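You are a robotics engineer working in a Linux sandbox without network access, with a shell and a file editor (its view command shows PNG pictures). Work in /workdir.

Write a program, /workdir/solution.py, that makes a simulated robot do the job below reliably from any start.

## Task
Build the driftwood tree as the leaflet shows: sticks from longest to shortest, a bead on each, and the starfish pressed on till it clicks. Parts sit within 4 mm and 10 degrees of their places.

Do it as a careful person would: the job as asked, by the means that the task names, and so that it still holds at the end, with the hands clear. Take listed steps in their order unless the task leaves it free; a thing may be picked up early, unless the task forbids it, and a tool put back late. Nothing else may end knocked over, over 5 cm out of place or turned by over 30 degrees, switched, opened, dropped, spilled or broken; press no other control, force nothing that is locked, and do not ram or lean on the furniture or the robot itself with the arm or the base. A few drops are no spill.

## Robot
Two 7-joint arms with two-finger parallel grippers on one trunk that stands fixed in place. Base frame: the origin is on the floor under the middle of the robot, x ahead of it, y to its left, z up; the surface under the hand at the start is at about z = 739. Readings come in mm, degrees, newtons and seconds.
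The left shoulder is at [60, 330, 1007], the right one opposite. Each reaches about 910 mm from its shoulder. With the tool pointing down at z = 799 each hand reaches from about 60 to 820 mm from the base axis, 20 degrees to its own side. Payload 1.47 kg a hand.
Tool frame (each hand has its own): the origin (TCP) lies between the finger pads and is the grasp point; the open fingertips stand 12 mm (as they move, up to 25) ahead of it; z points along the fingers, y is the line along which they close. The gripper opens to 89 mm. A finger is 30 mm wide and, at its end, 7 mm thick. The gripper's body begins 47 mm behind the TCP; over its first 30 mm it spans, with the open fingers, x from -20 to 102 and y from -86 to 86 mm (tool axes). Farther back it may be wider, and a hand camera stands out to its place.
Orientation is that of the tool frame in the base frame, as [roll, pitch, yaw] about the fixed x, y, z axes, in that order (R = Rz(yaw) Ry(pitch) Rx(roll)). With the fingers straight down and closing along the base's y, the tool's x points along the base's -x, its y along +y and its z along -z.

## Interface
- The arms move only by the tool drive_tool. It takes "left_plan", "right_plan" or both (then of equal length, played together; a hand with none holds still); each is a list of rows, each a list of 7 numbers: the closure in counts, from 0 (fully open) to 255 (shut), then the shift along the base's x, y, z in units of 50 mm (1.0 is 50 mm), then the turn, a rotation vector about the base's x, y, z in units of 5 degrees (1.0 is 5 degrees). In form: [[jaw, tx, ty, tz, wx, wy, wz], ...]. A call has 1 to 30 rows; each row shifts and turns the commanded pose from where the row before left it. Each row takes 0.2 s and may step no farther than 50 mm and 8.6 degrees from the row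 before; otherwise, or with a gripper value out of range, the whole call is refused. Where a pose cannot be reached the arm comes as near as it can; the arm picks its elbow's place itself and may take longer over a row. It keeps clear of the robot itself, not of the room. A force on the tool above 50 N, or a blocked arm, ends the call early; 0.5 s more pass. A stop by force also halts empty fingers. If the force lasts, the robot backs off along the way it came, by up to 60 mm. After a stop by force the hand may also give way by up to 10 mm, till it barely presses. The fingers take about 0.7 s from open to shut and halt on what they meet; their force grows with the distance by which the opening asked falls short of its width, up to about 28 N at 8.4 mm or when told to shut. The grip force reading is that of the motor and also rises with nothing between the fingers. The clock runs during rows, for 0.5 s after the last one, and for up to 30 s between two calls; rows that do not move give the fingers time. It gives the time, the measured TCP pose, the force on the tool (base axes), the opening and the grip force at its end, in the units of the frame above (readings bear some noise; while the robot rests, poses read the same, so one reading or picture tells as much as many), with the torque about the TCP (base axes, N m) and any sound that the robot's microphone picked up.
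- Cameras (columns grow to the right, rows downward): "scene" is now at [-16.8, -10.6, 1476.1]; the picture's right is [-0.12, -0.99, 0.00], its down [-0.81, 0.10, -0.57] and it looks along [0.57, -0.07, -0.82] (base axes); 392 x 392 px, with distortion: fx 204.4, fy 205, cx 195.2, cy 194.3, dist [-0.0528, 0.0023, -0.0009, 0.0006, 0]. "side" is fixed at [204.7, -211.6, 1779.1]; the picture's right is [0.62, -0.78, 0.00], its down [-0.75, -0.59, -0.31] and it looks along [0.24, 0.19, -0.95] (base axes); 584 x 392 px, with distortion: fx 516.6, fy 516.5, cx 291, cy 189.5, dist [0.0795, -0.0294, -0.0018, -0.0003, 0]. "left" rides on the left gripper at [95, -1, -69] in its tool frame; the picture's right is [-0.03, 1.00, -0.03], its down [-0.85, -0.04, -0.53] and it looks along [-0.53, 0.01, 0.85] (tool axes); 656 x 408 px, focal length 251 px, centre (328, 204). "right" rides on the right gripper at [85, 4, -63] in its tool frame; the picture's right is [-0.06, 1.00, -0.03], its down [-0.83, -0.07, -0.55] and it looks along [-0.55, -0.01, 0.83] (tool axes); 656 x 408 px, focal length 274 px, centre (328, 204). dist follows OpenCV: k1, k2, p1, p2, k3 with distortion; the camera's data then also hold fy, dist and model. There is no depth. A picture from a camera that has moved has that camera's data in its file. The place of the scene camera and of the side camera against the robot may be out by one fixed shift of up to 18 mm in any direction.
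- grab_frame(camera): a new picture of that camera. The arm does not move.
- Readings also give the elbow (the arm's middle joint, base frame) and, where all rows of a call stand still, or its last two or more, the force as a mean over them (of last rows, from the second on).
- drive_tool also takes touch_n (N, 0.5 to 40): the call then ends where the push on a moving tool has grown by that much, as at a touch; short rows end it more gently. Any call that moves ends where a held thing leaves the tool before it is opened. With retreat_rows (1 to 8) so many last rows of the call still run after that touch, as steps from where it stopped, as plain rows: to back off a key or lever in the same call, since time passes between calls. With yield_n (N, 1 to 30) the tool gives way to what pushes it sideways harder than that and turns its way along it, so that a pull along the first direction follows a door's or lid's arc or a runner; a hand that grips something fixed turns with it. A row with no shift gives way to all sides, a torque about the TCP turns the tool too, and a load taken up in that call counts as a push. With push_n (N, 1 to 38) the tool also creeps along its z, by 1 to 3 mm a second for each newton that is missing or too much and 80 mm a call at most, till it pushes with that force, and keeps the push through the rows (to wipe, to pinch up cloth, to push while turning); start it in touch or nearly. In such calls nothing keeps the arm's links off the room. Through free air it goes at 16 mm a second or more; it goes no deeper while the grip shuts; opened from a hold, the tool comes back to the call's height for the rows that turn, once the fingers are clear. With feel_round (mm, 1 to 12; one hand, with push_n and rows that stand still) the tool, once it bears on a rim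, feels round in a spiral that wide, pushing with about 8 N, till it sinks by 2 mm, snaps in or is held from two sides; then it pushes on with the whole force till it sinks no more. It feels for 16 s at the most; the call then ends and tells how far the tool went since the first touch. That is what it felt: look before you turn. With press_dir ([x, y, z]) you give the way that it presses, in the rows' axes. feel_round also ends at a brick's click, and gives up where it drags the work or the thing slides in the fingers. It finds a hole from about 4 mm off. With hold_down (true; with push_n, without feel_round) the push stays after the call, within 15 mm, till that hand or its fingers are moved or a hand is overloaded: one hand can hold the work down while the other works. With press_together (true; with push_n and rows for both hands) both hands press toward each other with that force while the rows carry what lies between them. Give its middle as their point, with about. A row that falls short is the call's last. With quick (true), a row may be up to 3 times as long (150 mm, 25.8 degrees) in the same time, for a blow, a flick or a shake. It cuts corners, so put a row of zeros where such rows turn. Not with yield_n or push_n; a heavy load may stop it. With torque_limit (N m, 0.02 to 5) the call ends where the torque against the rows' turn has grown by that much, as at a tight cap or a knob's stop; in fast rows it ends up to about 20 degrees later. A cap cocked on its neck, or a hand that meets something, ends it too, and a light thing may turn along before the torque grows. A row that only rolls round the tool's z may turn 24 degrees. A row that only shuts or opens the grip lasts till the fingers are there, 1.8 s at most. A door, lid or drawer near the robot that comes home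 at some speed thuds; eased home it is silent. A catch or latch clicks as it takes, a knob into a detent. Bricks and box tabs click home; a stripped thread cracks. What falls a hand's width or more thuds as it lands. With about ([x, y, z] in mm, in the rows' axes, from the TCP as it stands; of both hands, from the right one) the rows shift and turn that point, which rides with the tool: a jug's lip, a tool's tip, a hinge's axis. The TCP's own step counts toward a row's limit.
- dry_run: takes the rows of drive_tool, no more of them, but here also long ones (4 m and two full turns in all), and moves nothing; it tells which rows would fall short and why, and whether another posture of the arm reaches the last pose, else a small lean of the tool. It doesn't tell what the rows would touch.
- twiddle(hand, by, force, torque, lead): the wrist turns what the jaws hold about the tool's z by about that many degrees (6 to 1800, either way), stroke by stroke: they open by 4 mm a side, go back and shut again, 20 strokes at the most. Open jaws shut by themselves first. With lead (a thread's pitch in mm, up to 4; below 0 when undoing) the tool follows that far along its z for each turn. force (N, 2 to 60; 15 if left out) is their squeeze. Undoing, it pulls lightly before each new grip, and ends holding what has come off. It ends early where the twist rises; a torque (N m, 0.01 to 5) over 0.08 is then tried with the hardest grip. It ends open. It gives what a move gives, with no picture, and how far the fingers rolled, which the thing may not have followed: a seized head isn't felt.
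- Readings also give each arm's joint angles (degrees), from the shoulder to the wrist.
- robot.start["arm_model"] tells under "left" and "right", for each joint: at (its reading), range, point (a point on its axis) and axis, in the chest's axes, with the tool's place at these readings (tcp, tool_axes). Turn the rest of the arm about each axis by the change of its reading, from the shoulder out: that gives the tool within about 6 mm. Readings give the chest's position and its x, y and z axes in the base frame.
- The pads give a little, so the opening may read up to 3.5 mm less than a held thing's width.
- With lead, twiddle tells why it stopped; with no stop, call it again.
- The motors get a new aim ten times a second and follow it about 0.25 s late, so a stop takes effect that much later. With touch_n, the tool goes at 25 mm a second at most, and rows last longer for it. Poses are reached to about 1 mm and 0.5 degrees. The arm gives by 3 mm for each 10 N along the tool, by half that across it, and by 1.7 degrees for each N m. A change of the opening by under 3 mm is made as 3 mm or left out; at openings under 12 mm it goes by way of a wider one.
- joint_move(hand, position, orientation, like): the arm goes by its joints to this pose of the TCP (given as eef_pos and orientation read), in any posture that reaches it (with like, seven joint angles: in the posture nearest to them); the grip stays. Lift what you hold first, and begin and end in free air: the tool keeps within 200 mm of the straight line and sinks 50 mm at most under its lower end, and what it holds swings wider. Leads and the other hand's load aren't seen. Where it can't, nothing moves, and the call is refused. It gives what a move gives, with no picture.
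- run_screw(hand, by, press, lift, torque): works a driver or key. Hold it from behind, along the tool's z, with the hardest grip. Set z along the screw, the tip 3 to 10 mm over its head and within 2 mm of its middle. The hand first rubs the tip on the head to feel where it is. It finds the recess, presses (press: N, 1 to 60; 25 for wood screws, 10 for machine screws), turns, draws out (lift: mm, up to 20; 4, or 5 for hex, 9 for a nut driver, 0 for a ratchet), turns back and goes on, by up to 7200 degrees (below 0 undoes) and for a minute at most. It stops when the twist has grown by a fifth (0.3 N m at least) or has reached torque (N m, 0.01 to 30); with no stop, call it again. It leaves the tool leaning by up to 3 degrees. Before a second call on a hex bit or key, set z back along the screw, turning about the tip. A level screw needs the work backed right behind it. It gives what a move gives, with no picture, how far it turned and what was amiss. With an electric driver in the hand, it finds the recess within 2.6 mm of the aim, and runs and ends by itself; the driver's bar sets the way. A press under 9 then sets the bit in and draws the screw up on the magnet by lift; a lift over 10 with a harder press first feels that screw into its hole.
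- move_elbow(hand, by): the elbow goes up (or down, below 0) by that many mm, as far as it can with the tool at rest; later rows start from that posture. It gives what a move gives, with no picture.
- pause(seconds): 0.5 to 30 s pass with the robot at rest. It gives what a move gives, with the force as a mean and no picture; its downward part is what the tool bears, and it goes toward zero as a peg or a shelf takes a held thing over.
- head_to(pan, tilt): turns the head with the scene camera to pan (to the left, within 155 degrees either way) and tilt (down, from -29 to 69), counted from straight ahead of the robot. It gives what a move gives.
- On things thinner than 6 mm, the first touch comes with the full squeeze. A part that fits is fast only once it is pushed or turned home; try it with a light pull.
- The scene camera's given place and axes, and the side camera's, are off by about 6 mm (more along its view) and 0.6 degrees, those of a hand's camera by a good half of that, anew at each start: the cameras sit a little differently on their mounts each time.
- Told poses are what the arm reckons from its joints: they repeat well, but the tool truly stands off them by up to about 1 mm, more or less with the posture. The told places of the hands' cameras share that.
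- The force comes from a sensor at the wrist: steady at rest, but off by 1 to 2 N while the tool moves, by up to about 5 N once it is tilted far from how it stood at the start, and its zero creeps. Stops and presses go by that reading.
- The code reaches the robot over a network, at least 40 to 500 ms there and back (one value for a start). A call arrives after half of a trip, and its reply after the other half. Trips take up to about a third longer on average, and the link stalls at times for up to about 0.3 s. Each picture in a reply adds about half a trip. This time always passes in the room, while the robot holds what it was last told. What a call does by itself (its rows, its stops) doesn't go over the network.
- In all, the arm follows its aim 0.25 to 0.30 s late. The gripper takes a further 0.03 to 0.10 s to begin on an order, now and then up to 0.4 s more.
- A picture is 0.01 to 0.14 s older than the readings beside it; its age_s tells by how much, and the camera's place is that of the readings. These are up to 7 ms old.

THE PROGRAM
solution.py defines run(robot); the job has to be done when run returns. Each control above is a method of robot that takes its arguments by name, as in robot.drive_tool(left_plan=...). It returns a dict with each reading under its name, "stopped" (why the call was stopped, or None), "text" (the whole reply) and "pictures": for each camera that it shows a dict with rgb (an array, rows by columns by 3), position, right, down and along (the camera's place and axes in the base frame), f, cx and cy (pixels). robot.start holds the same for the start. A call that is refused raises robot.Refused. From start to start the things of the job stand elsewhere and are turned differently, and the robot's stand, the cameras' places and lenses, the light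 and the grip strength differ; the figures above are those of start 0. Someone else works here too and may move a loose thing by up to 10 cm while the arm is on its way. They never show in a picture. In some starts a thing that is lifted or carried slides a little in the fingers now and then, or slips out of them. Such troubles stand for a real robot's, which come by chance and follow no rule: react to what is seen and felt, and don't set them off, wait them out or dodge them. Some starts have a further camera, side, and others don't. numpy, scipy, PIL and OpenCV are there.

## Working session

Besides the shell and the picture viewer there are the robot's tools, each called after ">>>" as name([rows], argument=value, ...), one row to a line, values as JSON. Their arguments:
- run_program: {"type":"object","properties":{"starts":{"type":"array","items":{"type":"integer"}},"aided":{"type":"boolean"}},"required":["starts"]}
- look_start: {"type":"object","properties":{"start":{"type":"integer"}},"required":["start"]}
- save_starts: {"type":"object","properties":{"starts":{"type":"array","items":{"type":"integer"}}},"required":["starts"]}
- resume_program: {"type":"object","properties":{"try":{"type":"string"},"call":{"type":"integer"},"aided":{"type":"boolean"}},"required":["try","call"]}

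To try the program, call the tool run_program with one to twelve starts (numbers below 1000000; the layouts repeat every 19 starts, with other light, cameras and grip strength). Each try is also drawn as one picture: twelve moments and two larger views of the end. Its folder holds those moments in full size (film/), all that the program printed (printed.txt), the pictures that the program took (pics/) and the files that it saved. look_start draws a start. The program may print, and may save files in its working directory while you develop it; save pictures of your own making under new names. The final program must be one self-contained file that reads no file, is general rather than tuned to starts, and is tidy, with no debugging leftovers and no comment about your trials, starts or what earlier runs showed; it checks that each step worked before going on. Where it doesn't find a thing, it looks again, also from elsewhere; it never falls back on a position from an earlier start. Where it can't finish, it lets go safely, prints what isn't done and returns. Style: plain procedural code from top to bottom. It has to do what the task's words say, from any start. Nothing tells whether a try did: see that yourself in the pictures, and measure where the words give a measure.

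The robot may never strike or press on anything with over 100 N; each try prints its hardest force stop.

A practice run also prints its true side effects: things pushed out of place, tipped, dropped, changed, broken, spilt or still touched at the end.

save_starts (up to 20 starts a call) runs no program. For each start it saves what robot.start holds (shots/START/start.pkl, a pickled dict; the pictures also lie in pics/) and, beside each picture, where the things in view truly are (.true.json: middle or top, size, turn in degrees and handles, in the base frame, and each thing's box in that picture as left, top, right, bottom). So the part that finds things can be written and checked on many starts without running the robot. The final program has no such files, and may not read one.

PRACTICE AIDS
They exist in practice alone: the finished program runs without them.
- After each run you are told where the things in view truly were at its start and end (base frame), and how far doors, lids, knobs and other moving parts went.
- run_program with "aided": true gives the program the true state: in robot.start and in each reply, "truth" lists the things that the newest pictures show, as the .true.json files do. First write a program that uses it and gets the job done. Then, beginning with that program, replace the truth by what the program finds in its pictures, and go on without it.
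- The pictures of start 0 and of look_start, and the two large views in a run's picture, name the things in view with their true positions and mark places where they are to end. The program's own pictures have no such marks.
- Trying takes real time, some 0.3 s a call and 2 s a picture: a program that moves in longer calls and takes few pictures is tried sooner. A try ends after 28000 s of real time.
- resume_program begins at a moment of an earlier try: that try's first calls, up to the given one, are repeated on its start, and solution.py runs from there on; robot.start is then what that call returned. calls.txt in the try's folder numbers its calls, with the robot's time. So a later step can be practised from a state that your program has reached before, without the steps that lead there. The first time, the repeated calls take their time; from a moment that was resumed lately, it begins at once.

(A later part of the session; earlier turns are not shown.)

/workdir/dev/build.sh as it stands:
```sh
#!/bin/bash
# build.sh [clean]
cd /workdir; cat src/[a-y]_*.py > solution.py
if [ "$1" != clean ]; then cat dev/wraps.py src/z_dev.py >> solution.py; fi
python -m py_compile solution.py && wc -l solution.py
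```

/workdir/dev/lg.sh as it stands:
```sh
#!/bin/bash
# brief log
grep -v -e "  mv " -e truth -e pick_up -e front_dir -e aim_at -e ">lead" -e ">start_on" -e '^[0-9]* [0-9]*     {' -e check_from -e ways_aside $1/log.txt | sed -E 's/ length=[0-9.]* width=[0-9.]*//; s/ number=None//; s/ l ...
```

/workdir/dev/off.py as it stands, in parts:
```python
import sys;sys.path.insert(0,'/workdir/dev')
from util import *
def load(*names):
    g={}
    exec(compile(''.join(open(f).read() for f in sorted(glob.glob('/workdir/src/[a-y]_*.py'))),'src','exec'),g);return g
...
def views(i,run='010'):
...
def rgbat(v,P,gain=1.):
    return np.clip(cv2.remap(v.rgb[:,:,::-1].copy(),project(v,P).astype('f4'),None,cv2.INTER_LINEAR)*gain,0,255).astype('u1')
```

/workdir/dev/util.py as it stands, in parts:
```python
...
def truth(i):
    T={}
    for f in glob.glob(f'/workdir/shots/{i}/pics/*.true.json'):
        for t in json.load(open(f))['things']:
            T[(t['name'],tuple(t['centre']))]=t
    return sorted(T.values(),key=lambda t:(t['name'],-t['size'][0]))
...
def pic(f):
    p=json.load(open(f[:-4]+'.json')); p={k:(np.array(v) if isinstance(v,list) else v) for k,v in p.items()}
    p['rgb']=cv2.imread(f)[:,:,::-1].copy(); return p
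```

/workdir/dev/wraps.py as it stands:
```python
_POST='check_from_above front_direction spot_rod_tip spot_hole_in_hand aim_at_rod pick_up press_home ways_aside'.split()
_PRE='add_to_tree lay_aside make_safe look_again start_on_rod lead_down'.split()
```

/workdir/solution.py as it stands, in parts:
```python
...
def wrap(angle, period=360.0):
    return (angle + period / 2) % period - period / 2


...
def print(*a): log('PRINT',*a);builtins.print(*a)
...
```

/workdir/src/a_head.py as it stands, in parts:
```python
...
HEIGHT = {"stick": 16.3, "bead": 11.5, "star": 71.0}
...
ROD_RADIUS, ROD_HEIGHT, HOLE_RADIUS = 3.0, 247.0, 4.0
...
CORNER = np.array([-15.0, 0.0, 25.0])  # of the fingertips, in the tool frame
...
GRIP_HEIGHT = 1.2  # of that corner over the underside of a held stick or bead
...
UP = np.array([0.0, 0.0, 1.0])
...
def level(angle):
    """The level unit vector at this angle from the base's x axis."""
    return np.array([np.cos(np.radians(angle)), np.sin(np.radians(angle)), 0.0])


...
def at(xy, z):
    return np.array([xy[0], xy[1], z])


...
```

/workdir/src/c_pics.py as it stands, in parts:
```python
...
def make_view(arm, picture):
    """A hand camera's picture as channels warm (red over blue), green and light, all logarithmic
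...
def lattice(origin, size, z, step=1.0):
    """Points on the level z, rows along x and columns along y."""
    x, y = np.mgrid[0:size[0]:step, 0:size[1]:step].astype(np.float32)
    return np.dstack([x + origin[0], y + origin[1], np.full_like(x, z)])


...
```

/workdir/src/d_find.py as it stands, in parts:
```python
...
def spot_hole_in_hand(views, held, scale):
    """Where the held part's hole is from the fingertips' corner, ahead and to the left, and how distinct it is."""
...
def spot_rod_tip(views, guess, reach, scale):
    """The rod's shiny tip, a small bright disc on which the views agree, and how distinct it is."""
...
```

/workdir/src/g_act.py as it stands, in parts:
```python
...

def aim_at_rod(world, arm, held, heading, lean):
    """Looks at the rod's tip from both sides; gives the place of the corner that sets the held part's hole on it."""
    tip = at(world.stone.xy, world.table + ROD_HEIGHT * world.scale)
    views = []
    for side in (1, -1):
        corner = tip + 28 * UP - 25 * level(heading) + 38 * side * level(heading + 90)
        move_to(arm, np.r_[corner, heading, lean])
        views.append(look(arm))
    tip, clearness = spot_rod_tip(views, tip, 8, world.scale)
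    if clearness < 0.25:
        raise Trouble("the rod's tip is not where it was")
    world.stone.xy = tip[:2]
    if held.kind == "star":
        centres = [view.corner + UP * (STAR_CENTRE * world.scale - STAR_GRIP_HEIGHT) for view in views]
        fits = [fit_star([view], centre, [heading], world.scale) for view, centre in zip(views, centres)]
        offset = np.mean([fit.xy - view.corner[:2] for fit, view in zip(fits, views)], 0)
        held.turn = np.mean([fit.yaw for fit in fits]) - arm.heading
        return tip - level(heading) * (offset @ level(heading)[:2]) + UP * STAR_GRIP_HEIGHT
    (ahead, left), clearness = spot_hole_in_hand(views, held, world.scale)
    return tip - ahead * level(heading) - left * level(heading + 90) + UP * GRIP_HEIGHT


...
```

```bash
cd /workdir; dev/lg.sh runs/013_start4 200| head -64; tail -1 runs/013_start4/log.txt; dev/lg.sh runs/013_start5 200| head -8
```

```text
24 36 SURVEY 748.13 0.98 {xy=[428.7, -10.4] yaw=-14.56} {xy=[620.7, -7.5] yaw=-1.15} (green blue white green blue white green) (([2.6, -1.7, -7.2, -0.2, 0.2, -0.1] [89.1, -4.7, -61.9] 57.56) ([5.0, 1.
26 40   DRY {'right hand would fall short': "row 5 (row 5: the arm would meet the robot's body; short by 19.0 mm and 7.0 degrees; 
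29 47 >add_to_tree  {arm=left part={xy=[287.7, 234.5] yaw=85.13 stick wood number=0} grip={cost=4.01 pose=[287.7, 234.5, 749.3, 85.1, 57.6]} end={cost=0.77 pose=[428.7, -10.4, 786.7, -12.6, 57.6]} cos
43 66   rod_tip -> ([426.9, -11.2, 986.7] 0.83) hole_in_hand -> ([2.0, -1.6] 0.71)
52 88 >add_to_tree  {arm=left part={xy=[362.5, -180.4] yaw=-39.02 bead green} grip={cost=0.04 pose=[362.5, -180.4, 749.3, -60.0, 57.6]} end={cost=0.47 pose=[426.9, -11.2, 802.8, -75.0, 57.6]} cost=0.5
65 106   rod_tip -> ([426.4, -9.7, 987.2] 0.85) hole_in_hand -> ([0.8, -1.6] 0.79)
74 128 >add_to_tree  {arm=left part={xy=[556.2, 175.2] yaw=76.67 stick wood number=1} grip={cost=3.18 pose=[556.2, 175.2, 749.3, -103.3, 57.6]} end={cost=1.11 pose=[426.4, -9.7, 814.1, 7.4, 57.6]} cos
88 149   rod_tip -> ([427.4, -11.9, 986.7] 0.81) hole_in_hand -> ([1.2, -1.6] 0.73)
98 173 >add_to_tree  {arm=left part={xy=[314.4, -148.4] yaw=52.67 bead blue} grip={cost=0.57 pose=[314.4, -148.4, 749.3, -60.0, 57.6]} end={cost=0.47 pose=[427.4, -11.9, 830.1, -75.0, 57.6]} cost=1.04
111 190   rod_tip -> ([426.7, -10.2, 986.2] 0.84) hole_in_hand -> ([0.4, -1.0] 0.81)
119 208 >lay_aside  {xy=[459.0, 166.5] yaw=-72.62 stick wood number=2} 4
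139 239 >add_to_tree  {arm=left part={xy=[500.0, 100.0] yaw=-30.29 stick wood number=2} grip={cost=0.66 pose=[500.0, 100.0, 749.3, -30.3, 57.6]} end={cost=0.64 pose=[426.7, -10.2, 841.4, -32.6, 57.6]}
153 256   rod_tip -> ([426.2, -10.7, 987.7] 0.73) hole_in_hand -> ([1.2, -1.6] 0.72)
163 278 >add_to_tree  {arm=left part={xy=[265.9, -250.3] yaw=26.66 bead white} grip={cost=0.3 pose=[265.9, -250.3, 749.3, -75.0, 57.6]} end={cost=0.48 pose=[426.2, -10.7, 857.5, -75.0, 57.6]} cost=0.7
176 297   rod_tip -> ([426.2, -10.2, 986.2] 0.81) hole_in_hand -> ([1.2, -1.0] 0.7)
183 312 >lay_aside  {xy=[575.5, 334.4] yaw=8.97 stick wood number=3} 6
203 345 >add_to_tree  {arm=left part={xy=[500.0, 125.0] yaw=-32.06 stick wood number=3} grip={cost=0.81 pose=[500.0, 125.0, 749.3, -32.1, 57.6]} end={cost=0.97 pose=[426.2, -10.2, 868.8, -1.6, 57.6]} 
217 366   rod_tip -> ([426.9, -11.7, 987.2] 0.8) hole_in_hand -> ([1.6, -1.2] 0.71)
231 394 >add_to_tree  {arm=right part={xy=[388.4, 177.7] yaw=-44.33 bead green} grip={cost=0.04 pose=[388.4, 177.7, 749.3, 45.0, 40.0]} end={cost=0.21 pose=[426.9, -11.7, 884.8, 45.0, 40.0]} cost=0.55
244 412   rod_tip -> ([427.9, -10.2, 987.2] 0.59) hole_in_hand -> ([-0.4, -0.8] 0.74)
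298 485 PRINT the hole does not go over the rod
298 485 >make_safe 
306 499 >look_again  [388.4, 177.7] 0
311 504 >add_to_tree  {arm=right part={xy=[387.1, 177.9] yaw=-19.32 bead green} grip={cost=0.04 pose=[387.1, 177.9, 749.3, 45.0, 40.0]} end={cost=0.2 pose=[427.9, -10.2, 884.8, 45.0, 40.0]} cost=0.24}
324 521   rod_tip -> ([427.9, -10.7, 986.2] 0.63) hole_in_hand -> ([-0.4, -1.4] 0.72)
346 555 >lay_aside  {xy=[561.2, -166.6] yaw=-68.11 stick wood number=4} 8
346 555 PRINT no hand can get at a stick
346 555 >make_safe 
346 555 >look_again  [561.2, -166.6] 0
349 558 >lay_aside  {xy=[561.8, -165.9] yaw=-68.16 stick wood number=4} 8
349 558 PRINT no hand can get at a stick
349 558 >make_safe 
349 558 >look_again  [561.8, -165.9] 1
367 581 >lay_aside  {xy=[561.6, -166.7] yaw=-68.05 stick wood number=4} 8
367 581 PRINT no hand can get at a stick
367 581 >make_safe 
367 581 >look_again  [561.6, -166.7] 2
384 606 >lay_aside  {xy=[560.6, -165.6] yaw=-68.42 stick wood number=4} 8
384 606 PRINT no hand can get at a stick
384 606 >make_safe 
384 606 >look_again  [560.6, -165.6] 3
402 636 END real 648.15 cpu 18.14
402 636 END real 648.15 cpu 18.14
25 35 SURVEY 751.23 1.14 {xy=[544.8, 29.0] yaw=-78.54} {xy=[693.6, 64.0] yaw=0.57} (green white blue green white blue green) (([-0.4, 0.6, -5.3, 0.1, -0.1, -0.3] [90.5, -4.2, -64.9] 56.82) ([-1.5, 2.2
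25 35 >lay_aside  {xy=[626.7, 77.1] yaw=-66.62 stick wood number=6} 12
25 35 PRINT no hand can get at a stick
25 35 >make_safe 
25 35 >look_again  [626.7, 77.1] 0
27 38 >lay_aside  {xy=[627.0, 77.4] yaw=-65.19 stick wood number=6} 12
27 38 PRINT no hand can get at a stick
27 38 >make_safe 
```

```bash
cd /workdir; L=runs/013_start4/log.txt; grep SURVEY $L | cut -c150-; awk '$1>=237 && $1<=256' $L | grep -e mv -e aim_at | sed -E 's/\([-0-9 ]*\) el [0-9]*//' | cut -c1-130; awk '$1>=324 && $1<=345' $L | grep -e stopped -e aim_at -e truth | sed -E 's/\([-0-9 ]*\) el [0-9]*//' | cut -c1-130
cat >> dev/off.py <<'E'
def runviews(d,pick=lambda m:True):
    M=pickle.load(open(f'/workdir/runs/{d}/views.pkl','rb'));F=sorted(glob.glob(f'/workdir/runs/{d}/pics/*_[lr]*.png'),key=lambda f:int(f.split('/')[-1].split('_')[0]))[-len(M):];V=[]
    for m,f in zip(M,F):
        if not pick(m):continue
        a=Record(name=m['hand'],mount=m['mount'],opening=m['opening'],table_colour=m['colour'],tcp=m['tcp'],axes=m['axes'],heading=m['heading'],corner=m['tcp']+m['axes']@CORNER)
        p=pic(f);v=make_view(a,p);v.rgb=p['rgb'];v.m=Record(**m);V.append(v)
    return V
E
cat > dev/aimviews.py <<'E'
import sys;sys.path.insert(0,'/workdir/dev')
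from off import *
rows=[]
for d in sys.argv[1:]:
    V=runviews(d,lambda m:m['by']=='aim_at_rod' and m['held']!='star')
    for vs in zip(V[::2],V[1::2]):
        m=vs[0].m;tip,c=spot_rod_tip(vs,at(m.stone,m.table+247*m.scale),8,m.scale);h,c2=spot_hole_in_hand(vs,Record(kind=m.held),m.scale);r=[]
        for v in vs:
            im=rgbat(v,lattice(tip[:2]-9,(18,18),tip[2],.125),1.2);cv2.circle(im,(72,72),int(24*m.scale),(0,0,255));cv2.putText(im,'%d %.2f'%(m.n,c),(2,12),0,.4,(0,255,255));r.append(im)
        for v in vs:
            P=lattice((-12,-12),(24,24),HEIGHT[m.held]*m.scale-GRIP_HEIGHT,1/6)[:144,:144]
            im=rgbat(v,v.corner+P@np.array([level(v.heading),level(v.heading+90),UP]),1.8);cv2.circle(im,(int(72+h[1]*6),int(72+h[0]*6)),int(6*HOLE_RADIUS*m.scale),(0,0,255));cv2.putText(im,'%.2f'%c2,(2,12),0,.4,(0,255,255));r.append(im)
        rows.append(np.hstack(r))
while len(rows)%3:rows.append(rows[0]*0)
cv2.imwrite('/workdir/view/a.png',np.vstack([np.hstack(rows[k:k+3]) for k in range(0,len(rows),3)]))
E
python dev/aimviews.py 013_start4 012_start1
```

```text
en) (([2.6, -1.7, -7.2, -0.2, 0.2, -0.1] [89.1, -4.7, -61.9] 57.56) ([5.0, 1.6, 2.4, -0.2, -0.4, -0.5] [90.6, -4.8, -66.7] 56.22))
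237 404     mv r [386.6, 178.5, 747.7] 45 F (-0.5 0.1 -0.6) w 37.0   
238 406     mv r [386.8, 178.6, 747.7] 45 F (-0.4 0.4 -0.6) w 22.1   
239 407     mv r [386.7, 178.2, 772.9] 45 F (-0.8 0.1 -0.8) w 22.1   
240 409     mv r [386.0, 178.0, 1030.2] 45 F (-0.7 0.4 0.1) w 22.1   
241 411     mv r [383.1, -2.4, 1019.0] 45 F (-0.3 0.1 -0.1) w 22.1   
243 412     mv r [436.2, -56.4, 1020.0] 45 F (-0.6 0.3 -0.1) w 22.1   
244 412   aim_at_rod -> [427.6, -9.3, 988.4] 
245 413     mv r [428.1, -8.9, 995.4] 45 F (-0.4 -0.1 -0.5) w 22.1   
246 416     mv r [427.8, -9.3, 986.7] 45 F (-1.3 -0.4 -0.4) w 22.1  stopped in row 10 (right hand): the force on the tool changed 
247 417     mv r [427.9, -9.1, 995.7] 45 F (-0.6 0.3 -0.5) w 22.1   
248 418     mv r [429.0, -7.6, 995.6] 45 F (-0.6 -0.1 -0.6) w 22.1   
249 420     mv r [428.6, -8.2, 988.2] 45 F (-0.8 -0.2 -0.1) w 22.1  stopped in row 9 (right hand): the force on the tool changed b
250 421     mv r [428.5, -8.1, 995.5] 45 F (-0.7 0.1 -0.4) w 22.1   
251 422     mv r [427.6, -7.1, 995.4] 45 F (-0.8 0.2 -0.1) w 22.1   
252 424     mv r [427.4, -7.4, 988.5] 45 F (-0.4 0.0 0.1) w 22.1  stopped in row 8 (right hand): the force on the tool changed by 
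253 425     mv r [427.2, -7.0, 995.3] 45 F (-0.7 0.3 -0.5) w 22.1   
254 426     mv r [426.0, -8.8, 995.4] 45 F (-0.4 0.4 -0.2) w 22.1   
255 428     mv r [427.0, -9.2, 986.9] 45 F (0.6 -0.1 0.2) w 22.1  stopped in row 9 (right hand): the force on the tool changed by 
256 429     mv r [426.5, -8.9, 996.2] 45 F (-0.5 0.2 -0.4) w 22.1   
324 521    truth ((stone tre (428.0 -10.0 868.0) -16.0 0) (sea glass (437.0 -55.0 1024.0) 117.0 0))
324 521   aim_at_rod -> [427.2, -9.4, 987.4] 
327 526     mv r [427.9, -9.6, 986.2] 45 F (-0.7 0.4 -0.2) w 22.1  stopped in row 9 (right hand): the force on the tool changed by
331 531     mv r [428.5, -8.3, 987.8] 45 F (-0.6 0.3 -0.1) w 22.1  stopped in row 8 (right hand): the force on the tool changed by
335 536     mv r [427.1, -8.6, 987.0] 45 F (-0.4 0.0 -0.1) w 22.1  stopped in row 8 (right hand): the force on the tool changed by
338 540     mv r [426.2, -8.9, 987.6] 45 F (0.6 0.0 0.4) w 22.1  stopped in row 8 (right hand): the force on the tool changed by a
343 551     mv r [427.0, -10.1, 881.2] 45 F (-0.8 0.3 0.6) w 22.1  stopped in row 11 (right hand): the force on the tool changed b
```

View /workdir/view/a.png

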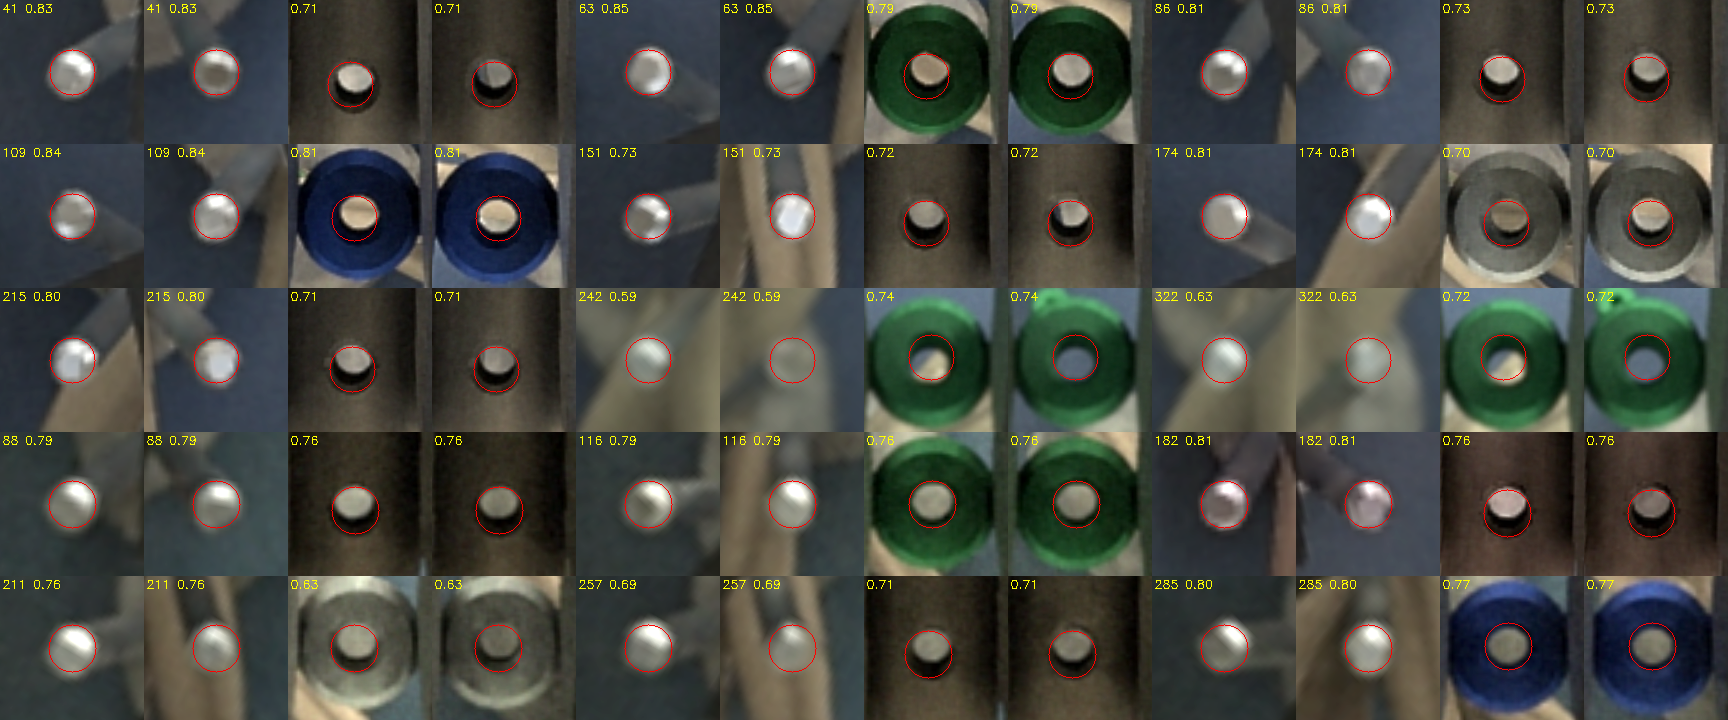

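```bash
cd /workdir; cat > /tmp/a.py <<'E'
import sys;sys.path.insert(0,'dev')
from off import *
for i in (0,19,38,57,1,20):
    T=truth(i);b=T[-1]
    print(i,b['centre'][:2],b['yaw'],round(b['size'][2]/247,2),' '.join('%s(%d,%d,%d)'%(t['name'][0],*(np.array(t['centre'][:2])-b['centre'][:2]),wrap(t['yaw'],180)) for t in T[:7]+T[-2:-1]),sorted((int(t['centre'][0]-b['centre'][0]),int(t['centre'][1]-b['centre'][1])) for t in T if 'bead' in t['name'])[::2])
E
python /tmp/a.py
cp dev/wraps.py /tmp/wraps.bak; dev/build.sh; cat >> solution.py <<'E'
def next_step(w): w.built=15
def park(world,arm,_p=park):
    if world.built<15:_p(world,arm)
E
```

```text
0 [559.0, -106.0] -113.0 1.0 d(66,314,-4) d(-122,178,77) d(-31,180,56) d(63,-160,64) d(-195,181,-90) d(-89,-92,-9) d(101,226,4) s(-107,-207,10) [(-182, -267), (-104, 17), (97, 19), (112, -255)]
19 [559.0, -106.0] -113.0 1.0 d(66,314,-4) d(-122,178,77) d(-31,180,56) d(63,-160,64) d(-195,181,-90) d(-89,-92,-9) d(101,226,4) s(-107,-207,10) [(-182, -267), (-104, 17), (97, 19), (112, -255)]
38 [559.0, -106.0] -113.0 1.0 d(66,314,-4) d(-122,178,77) d(-31,180,56) d(63,-160,64) d(-195,181,-90) d(-89,-92,-9) d(101,226,4) s(-107,-207,10) [(-182, -267), (-104, 17), (97, 19), (112, -255)]
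57 [559.0, -106.0] -113.0 1.0 d(66,314,-4) d(-122,178,77) d(-31,180,56) d(63,-160,64) d(-195,181,-90) d(-89,-92,-9) d(101,226,4) s(-107,-207,10) [(-182, -267), (-104, 17), (97, 19), (112, -255)]
1 [490.0, 5.0] 171.0 1.0 d(93,91,-89) d(-37,185,81) d(-157,272,-39) d(106,-172,-83) d(-192,94,-8) d(55,259,7) d(-55,-117,5) s(48,-248,-56) [(-193, -158), (-133, -88), (-95, -191), (119, -31)]
20 [490.0, 5.0] 171.0 1.0 d(93,91,-89) d(-37,185,81) d(-157,272,-39) d(106,-173,-83) d(-192,94,-8) d(55,259,7) d(-55,-117,5) s(48,-248,-56) [(-193, -158), (-133, -88), (-96, -191), (119, -31)]
1207 solution.py
```

>>> run_program(starts=[8,10,12,13,14,15,16,17,18], aided=true)

```text
start 8: the program ran to its end; ended at 41 s after 24 calls; force stops 0; side effects: none; picture: runs/014_start8/film.png
truly, at the start (base frame, mm): stone tree base middle [462.0, 175.0, 858.0], turned -160.0 degrees; driftwood stick middle [326.0, 272.0, 739.0], turned -87.0 degrees; sea glass bead middle [364.0, 102.0, 737.0], turned -124.0 degrees; driftwood stick middle [267.0, 273.0, 739.0], turned 89.0 degrees; sea glass bead middle [734.0, -63.0, 737.0], turned -32.0 degrees; driftwood stick middle [570.0, -22.0, 739.0], turned -100.0 degrees; sea glass bead middle [346.0, -96.0, 737.0], turned -133.0 degrees; driftwood stick middle [550.0, 428.0, 739.0], turned -78.0 degrees; sea glass bead middle [610.0, 173.0, 737.0], turned 67.0 degrees; driftwood stick middle [393.0, 346.0, 739.0], turned -93.0 degrees; sea glass bead middle [395.0, 26.0, 737.0], turned -65.0 degrees; driftwood stick middle [465.0, 13.0, 739.0], turned -130.0 degrees; sea glass bead middle [389.0, -92.0, 737.0], turned 173.0 degrees; driftwood stick middle [587.0, 238.0, 739.0], turned -97.0 degrees; sea glass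 bead middle [323.0, -41.0, 737.0], turned -131.0 degrees; starfish topper middle [500.0, -91.0, 781.0], turned 31.0 degrees
truly, at the end (base frame, mm): stone tree base middle [462.0, 175.0, 858.0], turned -160.0 degrees; driftwood stick middle [326.0, 272.0, 739.0], turned -87.0 degrees; sea glass bead middle [364.0, 102.0, 737.0], turned -124.0 degrees; driftwood stick middle [267.0, 273.0, 739.0], turned 89.0 degrees; sea glass bead middle [734.0, -63.0, 737.0], turned -32.0 degrees; driftwood stick middle [570.0, -22.0, 739.0], turned -100.0 degrees; sea glass bead middle [346.0, -96.0, 737.0], turned -133.0 degrees; driftwood stick middle [550.0, 428.0, 739.0], turned -78.0 degrees; sea glass bead middle [610.0, 173.0, 737.0], turned 67.0 degrees; driftwood stick middle [393.0, 346.0, 739.0], turned -93.0 degrees; sea glass bead middle [395.0, 26.0, 737.0], turned -65.0 degrees; driftwood stick middle [465.0, 13.0, 739.0], turned -130.0 degrees; sea glass bead middle [389.0, -92.0, 737.0], turned 173.0 degrees; driftwood stick middle [587.0, 238.0, 739.0], turned -97.0 degrees; sea glass bead middle [323.0, -41.0, 737.0], turned -131.0 degrees; starfish topper middle [500.0, -91.0, 781.0], turned 31.0 degrees

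start 10: the program crashed; ended at 35 s after 24 calls; force stops 0; side effects: none; picture: runs/014_start10/film.png
truly, at the start (base frame, mm): stone tree base middle [517.0, -43.0, 873.0], turned -106.0 degrees; driftwood stick middle [339.0, 198.0, 745.0], turned -88.0 degrees; sea glass bead middle [455.0, -170.0, 742.0], turned -180.0 degrees; driftwood stick middle [622.0, -185.0, 745.0], turned -91.0 degrees; sea glass bead middle [394.0, -172.0, 742.0], turned -21.0 degrees; driftwood stick middle [477.0, 195.0, 745.0], turned 84.0 degrees; sea glass bead middle [355.0, -214.0, 742.0], turned -127.0 degrees; driftwood stick middle [583.0, 252.0, 745.0], turned 86.0 degrees; sea glass bead middle [465.0, -228.0, 742.0], turned -37.0 degrees; driftwood stick middle [308.0, -54.0, 745.0], turned 130.0 degrees; sea glass bead middle [611.0, 7.0, 742.0], turned 77.0 degrees; driftwood stick middle [411.0, -34.0, 745.0], turned -87.0 degrees; sea glass bead middle [333.0, -256.0, 742.0], turned 170.0 degrees; driftwood stick middle [391.0, 153.0, 745.0], turned 80.0 degrees; sea glass bead middle [424.0, -137.0, 742.0], turned 37.0 degrees; starfish topper middle [511.0, -245.0, 790.0], turned 171.0 degrees
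truly, at the end (base frame, mm): stone tree base middle [517.0, -43.0, 873.0], turned -106.0 degrees; driftwood stick middle [339.0, 198.0, 745.0], turned -88.0 degrees; sea glass bead middle [455.0, -170.0, 742.0], turned -180.0 degrees; driftwood stick middle [622.0, -185.0, 745.0], turned -91.0 degrees; sea glass bead middle [394.0, -172.0, 742.0], turned -21.0 degrees; driftwood stick middle [477.0, 195.0, 745.0], turned 84.0 degrees; sea glass bead middle [355.0, -214.0, 742.0], turned -127.0 degrees; driftwood stick middle [583.0, 252.0, 745.0], turned 86.0 degrees; sea glass bead middle [465.0, -228.0, 742.0], turned -37.0 degrees; driftwood stick middle [308.0, -54.0, 745.0], turned 130.0 degrees; sea glass bead middle [611.0, 7.0, 742.0], turned 77.0 degrees; driftwood stick middle [411.0, -34.0, 745.0], turned -87.0 degrees; sea glass bead middle [333.0, -256.0, 742.0], turned 170.0 degrees; driftwood stick middle [391.0, 153.0, 745.0], turned 80.0 degrees; sea glass bead middle [424.0, -137.0, 742.0], turned 37.0 degrees; starfish topper middle [511.0, -245.0, 790.0], turned 171.0 degrees
Traceback (most recent call last):
  File "solution.py", line 1205, in run
    try:_run(_Robot(robot))
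        ~~~~^^^^^^^^^^^^^^^
  File "solution.py", line 1124, in run
    first_survey(world, 0)
    ~~~~~~~~~~~~^^^^^^^^^^
  File "solution.py", line 1196, in first_survey
    try:_fs(w,a)
        ~~~^^^^^
  File "solution.py", line 884, in first_survey
    raise Trouble(f"{len(world.loose)} parts are in sight instead of 15")
<run_path>.Trouble: 14 parts are in sight instead of 15

start 12: the program ran to its end; ended at 43 s after 24 calls; force stops 0; side effects: none; picture: runs/014_start12/film.png
truly, at the start (base frame, mm): stone tree base middle [524.0, -56.0, 862.0], turned -115.0 degrees; driftwood stick middle [559.0, 148.0, 741.0], turned -104.0 degrees; sea glass bead middle [606.0, -149.0, 739.0], turned 140.0 degrees; driftwood stick middle [419.0, 186.0, 741.0], turned 36.0 degrees; sea glass bead middle [391.0, 55.0, 739.0], turned 141.0 degrees; driftwood stick middle [666.0, 90.0, 741.0], turned 64.0 degrees; sea glass bead middle [489.0, 111.0, 739.0], turned -141.0 degrees; driftwood stick middle [613.0, -225.0, 741.0], turned -147.0 degrees; sea glass bead middle [333.0, -158.0, 739.0], turned 49.0 degrees; driftwood stick middle [402.0, -287.0, 741.0], turned -168.0 degrees; sea glass bead middle [355.0, -46.0, 739.0], turned -71.0 degrees; driftwood stick middle [796.0, 214.0, 741.0], turned 24.0 degrees; sea glass bead middle [649.0, -81.0, 739.0], turned 13.0 degrees; driftwood stick middle [383.0, 7.0, 741.0], turned -168.0 degrees; sea glass bead middle [416.0, -101.0, 739.0], turned 101.0 degrees; starfish topper middle [463.0, -188.0, 784.0], turned 38.0 degrees
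truly, at the end (base frame, mm): stone tree base middle [524.0, -56.0, 862.0], turned -115.0 degrees; driftwood stick middle [559.0, 148.0, 741.0], turned -104.0 degrees; sea glass bead middle [606.0, -149.0, 739.0], turned 140.0 degrees; driftwood stick middle [419.0, 186.0, 741.0], turned 36.0 degrees; sea glass bead middle [391.0, 55.0, 739.0], turned 141.0 degrees; driftwood stick middle [666.0, 90.0, 741.0], turned 64.0 degrees; sea glass bead middle [489.0, 111.0, 739.0], turned -141.0 degrees; driftwood stick middle [613.0, -225.0, 741.0], turned -147.0 degrees; sea glass bead middle [333.0, -158.0, 739.0], turned 49.0 degrees; driftwood stick middle [402.0, -287.0, 741.0], turned -168.0 degrees; sea glass bead middle [355.0, -46.0, 739.0], turned -71.0 degrees; driftwood stick middle [796.0, 214.0, 741.0], turned 24.0 degrees; sea glass bead middle [649.0, -81.0, 739.0], turned 13.0 degrees; driftwood stick middle [383.0, 7.0, 741.0], turned -168.0 degrees; sea glass bead middle [416.0, -101.0, 739.0], turned 101.0 degrees; starfish topper middle [463.0, -188.0, 784.0], turned 38.0 degrees

start 13: the program ran to its end; ended at 42 s after 24 calls; force stops 0; side effects: none; picture: runs/014_start13/film.png
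truly, at the start (base frame, mm): stone tree base middle [532.0, -32.0, 862.0], turned -80.0 degrees; driftwood stick middle [331.0, 162.0, 739.0], turned -103.0 degrees; sea glass bead middle [655.0, -127.0, 737.0], turned 19.0 degrees; driftwood stick middle [660.0, 142.0, 739.0], turned 86.0 degrees; sea glass bead middle [351.0, 6.0, 737.0], turned 152.0 degrees; driftwood stick middle [511.0, 191.0, 739.0], turned -89.0 degrees; sea glass bead middle [392.0, -80.0, 737.0], turned 148.0 degrees; driftwood stick middle [401.0, 114.0, 739.0], turned 79.0 degrees; sea glass bead middle [413.0, -135.0, 737.0], turned -52.0 degrees; driftwood stick middle [628.0, -243.0, 739.0], turned 71.0 degrees; sea glass bead middle [303.0, -163.0, 737.0], turned -42.0 degrees; driftwood stick middle [590.0, 165.0, 739.0], turned 76.0 degrees; sea glass bead middle [430.0, -254.0, 737.0], turned -162.0 degrees; driftwood stick middle [521.0, -183.0, 739.0], turned 178.0 degrees; sea glass bead middle [458.0, -301.0, 737.0], turned 129.0 degrees; starfish topper middle [514.0, -312.0, 783.0], turned -155.0 degrees
truly, at the end (base frame, mm): stone tree base middle [532.0, -32.0, 862.0], turned -80.0 degrees; driftwood stick middle [331.0, 162.0, 739.0], turned -103.0 degrees; sea glass bead middle [655.0, -127.0, 737.0], turned 19.0 degrees; driftwood stick middle [660.0, 142.0, 739.0], turned 86.0 degrees; sea glass bead middle [351.0, 6.0, 737.0], turned 152.0 degrees; driftwood stick middle [511.0, 191.0, 739.0], turned -89.0 degrees; sea glass bead middle [392.0, -80.0, 737.0], turned 148.0 degrees; driftwood stick middle [401.0, 114.0, 739.0], turned 79.0 degrees; sea glass bead middle [413.0, -135.0, 737.0], turned -52.0 degrees; driftwood stick middle [628.0, -243.0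, 739.0], turned 71.0 degrees; sea glass bead middle [303.0, -163.0, 737.0], turned -42.0 degrees; driftwood stick middle [590.0, 165.0, 739.0], turned 76.0 degrees; sea glass bead middle [430.0, -254.0, 737.0], turned -162.0 degrees; driftwood stick middle [521.0, -183.0, 739.0], turned 178.0 degrees; sea glass bead middle [458.0, -301.0, 737.0], turned 129.0 degrees; starfish topper middle [514.0, -312.0, 783.0], turned -155.0 degrees

start 14: the program ran to its end; ended at 35 s after 24 calls; force stops 0; side effects: none; picture: runs/014_start14/film.png
truly, at the start (base frame, mm): stone tree base middle [404.0, 60.0, 866.0], turned 111.0 degrees; driftwood stick middle [342.0, 236.0, 752.0], turned -100.0 degrees; sea glass bead middle [414.0, -182.0, 750.0], turned -90.0 degrees; driftwood stick middle [507.0, 266.0, 752.0], turned -72.0 degrees; sea glass bead middle [515.0, -213.0, 750.0], turned -179.0 degrees; driftwood stick middle [720.0, 328.0, 752.0], turned 10.0 degrees; sea glass bead middle [443.0, -225.0, 750.0], turned 137.0 degrees; driftwood stick middle [625.0, -160.0, 752.0], turned -92.0 degrees; sea glass bead middle [424.0, -36.0, 750.0], turned 127.0 degrees; driftwood stick middle [590.0, 118.0, 752.0], turned -45.0 degrees; sea glass bead middle [316.0, -44.0, 750.0], turned -20.0 degrees; driftwood stick middle [402.0, 199.0, 752.0], turned 108.0 degrees; sea glass bead middle [574.0, -10.0, 750.0], turned -127.0 degrees; driftwood stick middle [581.0, 301.0, 752.0], turned 18.0 degrees; sea glass bead middle [343.0, -170.0, 750.0], turned 15.0 degrees; starfish topper middle [450.0, -99.0, 793.0], turned 159.0 degrees
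truly, at the end (base frame, mm): stone tree base middle [404.0, 60.0, 866.0], turned 111.0 degrees; driftwood stick middle [342.0, 236.0, 752.0], turned -100.0 degrees; sea glass bead middle [414.0, -182.0, 750.0], turned -90.0 degrees; driftwood stick middle [507.0, 266.0, 752.0], turned -72.0 degrees; driftwood stick middle [720.0, 328.0, 752.0], turned 10.0 degrees; sea glass bead middle [443.0, -225.0, 750.0], turned 137.0 degrees; driftwood stick middle [625.0, -160.0, 752.0], turned -92.0 degrees; sea glass bead middle [424.0, -36.0, 750.0], turned 127.0 degrees; driftwood stick middle [590.0, 118.0, 752.0], turned -45.0 degrees; sea glass bead middle [316.0, -44.0, 750.0], turned -20.0 degrees; driftwood stick middle [402.0, 199.0, 752.0], turned 108.0 degrees; sea glass bead middle [574.0, -10.0, 750.0], turned -127.0 degrees; driftwood stick middle [581.0, 301.0, 752.0], turned 18.0 degrees; sea glass bead middle [343.0, -170.0, 750.0], turned 15.0 degrees; starfish topper middle [450.0, -99.0, 793.0], turned 159.0 degrees; leaflet middle [774.0, 51.0, 877.0], turned -89.0 degrees

start 15: the program ran to its end; ended at 38 s after 24 calls; force stops 0; side effects: none; picture: runs/014_start15/film.png
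truly, at the start (base frame, mm): stone tree base middle [424.0, -20.0, 877.0], turned 17.0 degrees; driftwood stick middle [348.0, 213.0, 756.0], turned 81.0 degrees; sea glass bead middle [420.0, -164.0, 754.0], turned 160.0 degrees; driftwood stick middle [473.0, 231.0, 756.0], turned 101.0 degrees; sea glass bead middle [286.0, -34.0, 754.0], turned 157.0 degrees; driftwood stick middle [470.0, -228.0, 756.0], turned 3.0 degrees; sea glass bead middle [550.0, -9.0, 754.0], turned -21.0 degrees; driftwood stick middle [556.0, 226.0, 756.0], turned -66.0 degrees; sea glass bead middle [364.0, -253.0, 754.0], turned 143.0 degrees; driftwood stick middle [254.0, 114.0, 756.0], turned -103.0 degrees; sea glass bead middle [371.0, -312.0, 754.0], turned -98.0 degrees; driftwood stick middle [556.0, -118.0, 756.0], turned -26.0 degrees; sea glass bead middle [381.0, -156.0, 754.0], turned 53.0 degrees; driftwood stick middle [287.0, -175.0, 756.0], turned 119.0 degrees; sea glass bead middle [338.0, -98.0, 754.0], turned -6.0 degrees; starfish topper middle [644.0, -283.0, 799.0], turned -98.0 degrees
truly, at the end (base frame, mm): stone tree base middle [424.0, -20.0, 877.0], turned 17.0 degrees; driftwood stick middle [348.0, 213.0, 756.0], turned 81.0 degrees; sea glass bead middle [420.0, -164.0, 754.0], turned 160.0 degrees; driftwood stick middle [473.0, 231.0, 756.0], turned 101.0 degrees; sea glass bead middle [286.0, -34.0, 754.0], turned 157.0 degrees; driftwood stick middle [470.0, -228.0, 756.0], turned 3.0 degrees; sea glass bead middle [550.0, -9.0, 754.0], turned -21.0 degrees; driftwood stick middle [556.0, 226.0, 756.0], turned -66.0 degrees; sea glass bead middle [364.0, -253.0, 754.0], turned 143.0 degrees; driftwood stick middle [254.0, 114.0, 756.0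], turned -103.0 degrees; sea glass bead middle [371.0, -312.0, 754.0], turned -98.0 degrees; driftwood stick middle [556.0, -118.0, 756.0], turned -26.0 degrees; sea glass bead middle [381.0, -156.0, 754.0], turned 53.0 degrees; driftwood stick middle [287.0, -175.0, 756.0], turned 119.0 degrees; sea glass bead middle [338.0, -98.0, 754.0], turned -6.0 degrees; starfish topper middle [644.0, -283.0, 799.0], turned -98.0 degrees

start 16: the program ran to its end; ended at 40 s after 24 calls; force stops 0; side effects: none; picture: runs/014_start16/film.png
truly, at the start (base frame, mm): stone tree base middle [513.0, -99.0, 861.0], turned 69.0 degrees; driftwood stick middle [495.0, 114.0, 747.0], turned -111.0 degrees; sea glass bead middle [385.0, -73.0, 745.0], turned 71.0 degrees; driftwood stick middle [560.0, -290.0, 747.0], turned -90.0 degrees; sea glass bead middle [333.0, -115.0, 745.0], turned -98.0 degrees; driftwood stick middle [613.0, 102.0, 747.0], turned -86.0 degrees; sea glass bead middle [616.0, -127.0, 745.0], turned -137.0 degrees; driftwood stick middle [447.0, 115.0, 747.0], turned 69.0 degrees; sea glass bead middle [296.0, -36.0, 745.0], turned 124.0 degrees; driftwood stick middle [349.0, 62.0, 747.0], turned 86.0 degrees; sea glass bead middle [583.0, -420.0, 745.0], turned 85.0 degrees; driftwood stick middle [564.0, 80.0, 747.0], turned -72.0 degrees; sea glass bead middle [344.0, -382.0, 745.0], turned 5.0 degrees; driftwood stick middle [306.0, -244.0, 747.0], turned -59.0 degrees; sea glass bead middle [380.0, -272.0, 745.0], turned 164.0 degrees; starfish topper middle [496.0, -306.0, 787.0], turned -102.0 degrees
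truly, at the end (base frame, mm): stone tree base middle [513.0, -99.0, 861.0], turned 69.0 degrees; driftwood stick middle [495.0, 114.0, 747.0], turned -111.0 degrees; sea glass bead middle [385.0, -73.0, 745.0], turned 71.0 degrees; driftwood stick middle [560.0, -290.0, 747.0], turned -90.0 degrees; sea glass bead middle [333.0, -115.0, 745.0], turned -98.0 degrees; driftwood stick middle [613.0, 102.0, 747.0], turned -86.0 degrees; sea glass bead middle [616.0, -127.0, 745.0], turned -137.0 degrees; driftwood stick middle [447.0, 115.0, 747.0], turned 69.0 degrees; sea glass bead middle [296.0, -36.0, 745.0], turned 124.0 degrees; driftwood stick middle [349.0, 62.0, 747.0], turned 86.0 degrees; sea glass bead middle [583.0, -420.0, 745.0], turned 85.0 degrees; driftwood stick middle [564.0, 80.0, 747.0], turned -72.0 degrees; sea glass bead middle [344.0, -382.0, 745.0], turned 5.0 degrees; driftwood stick middle [306.0, -244.0, 747.0], turned -59.0 degrees; sea glass bead middle [380.0, -272.0, 745.0], turned 164.0 degrees; starfish topper middle [496.0, -306.0, 787.0], turned -102.0 degrees

start 17: the program ran to its end; ended at 35 s after 24 calls; force stops 0; side effects: none; picture: runs/014_start17/film.png
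truly, at the start (base frame, mm): stone tree base middle [502.0, 77.0, 880.0], turned -106.0 degrees; driftwood stick middle [512.0, 313.0, 755.0], turned -61.0 degrees; sea glass bead middle [457.0, -48.0, 752.0], turned 63.0 degrees; driftwood stick middle [608.0, 219.0, 755.0], turned 102.0 degrees; sea glass bead middle [546.0, -133.0, 752.0], turned 41.0 degrees; driftwood stick middle [653.0, -132.0, 755.0], turned -87.0 degrees; sea glass bead middle [609.0, 95.0, 752.0], turned -88.0 degrees; driftwood stick middle [369.0, 292.0, 755.0], turned 92.0 degrees; sea glass bead middle [308.0, 1.0, 752.0], turned 90.0 degrees; driftwood stick middle [418.0, 256.0, 755.0], turned -82.0 degrees; sea glass bead middle [317.0, 89.0, 752.0], turned 10.0 degrees; driftwood stick middle [378.0, 130.0, 755.0], turned -43.0 degrees; sea glass bead middle [304.0, 157.0, 752.0], turned -117.0 degrees; driftwood stick middle [583.0, -42.0, 755.0], turned 83.0 degrees; sea glass bead middle [330.0, -124.0, 752.0], turned -149.0 degrees; starfish topper middle [482.0, -110.0, 799.0], turned 105.0 degrees
truly, at the end (base frame, mm): stone tree base middle [502.0, 77.0, 880.0], turned -106.0 degrees; driftwood stick middle [512.0, 313.0, 755.0], turned -61.0 degrees; sea glass bead middle [457.0, -48.0, 752.0], turned 63.0 degrees; driftwood stick middle [608.0, 219.0, 755.0], turned 102.0 degrees; sea glass bead middle [546.0, -133.0, 752.0], turned 41.0 degrees; driftwood stick middle [653.0, -132.0, 755.0], turned -87.0 degrees; sea glass bead middle [609.0, 95.0, 752.0], turned -88.0 degrees; driftwood stick middle [369.0, 292.0, 755.0], turned 92.0 degrees; sea glass bead middle [308.0, 1.0, 752.0], turned 90.0 degrees; driftwood stick middle [418.0, 256.0, 755.0], turned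 -82.0 degrees; sea glass bead middle [317.0, 89.0, 752.0], turned 10.0 degrees; driftwood stick middle [378.0, 130.0, 755.0], turned -43.0 degrees; sea glass bead middle [304.0, 157.0, 752.0], turned -117.0 degrees; driftwood stick middle [583.0, -42.0, 755.0], turned 83.0 degrees; sea glass bead middle [330.0, -124.0, 752.0], turned -149.0 degrees; starfish topper middle [482.0, -110.0, 799.0], turned 105.0 degrees

start 18: the program ran to its end; ended at 38 s after 24 calls; force stops 0; side effects: none; picture: runs/014_start18/film.png
truly, at the start (base frame, mm): stone tree base middle [523.0, 59.0, 870.0], turned -69.0 degrees; driftwood stick middle [414.0, 206.0, 746.0], turned 91.0 degrees; sea glass bead middle [326.0, 307.0, 744.0], turned 73.0 degrees; driftwood stick middle [517.0, 258.0, 746.0], turned 98.0 degrees; sea glass bead middle [404.0, -15.0, 744.0], turned -43.0 degrees; driftwood stick middle [457.0, -133.0, 746.0], turned 4.0 degrees; sea glass bead middle [384.0, 63.0, 744.0], turned 71.0 degrees; driftwood stick middle [629.0, 265.0, 746.0], turned -87.0 degrees; sea glass bead middle [609.0, 70.0, 744.0], turned 136.0 degrees; driftwood stick middle [579.0, 237.0, 746.0], turned 82.0 degrees; sea glass bead middle [344.0, -141.0, 744.0], turned 26.0 degrees; driftwood stick middle [456.0, 333.0, 746.0], turned -75.0 degrees; sea glass bead middle [479.0, 211.0, 744.0], turned -90.0 degrees; driftwood stick middle [713.0, -218.0, 746.0], turned -11.0 degrees; sea glass bead middle [334.0, 7.0, 744.0], turned 54.0 degrees; starfish topper middle [553.0, -181.0, 790.0], turned 34.0 degrees
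truly, at the end (base frame, mm): stone tree base middle [523.0, 59.0, 870.0], turned -69.0 degrees; driftwood stick middle [414.0, 206.0, 746.0], turned 91.0 degrees; sea glass bead middle [326.0, 307.0, 744.0], turned 73.0 degrees; driftwood stick middle [517.0, 258.0, 746.0], turned 98.0 degrees; sea glass bead middle [404.0, -15.0, 744.0], turned -43.0 degrees; driftwood stick middle [457.0, -133.0, 746.0], turned 4.0 degrees; sea glass bead middle [384.0, 63.0, 744.0], turned 71.0 degrees; driftwood stick middle [629.0, 265.0, 746.0], turned -87.0 degrees; sea glass bead middle [609.0, 70.0, 744.0], turned 136.0 degrees; driftwood stick middle [579.0, 237.0, 746.0], turned 82.0 degrees; sea glass bead middle [344.0, -141.0, 744.0], turned 26.0 degrees; driftwood stick middle [456.0, 333.0, 746.0], turned -75.0 degrees; sea glass bead middle [479.0, 211.0, 744.0], turned -90.0 degrees; driftwood stick middle [713.0, -218.0, 746.0], turned -11.0 degrees; sea glass bead middle [334.0, 7.0, 744.0], turned 54.0 degrees; starfish topper middle [553.0, -181.0, 790.0], turned 34.0 degrees
```

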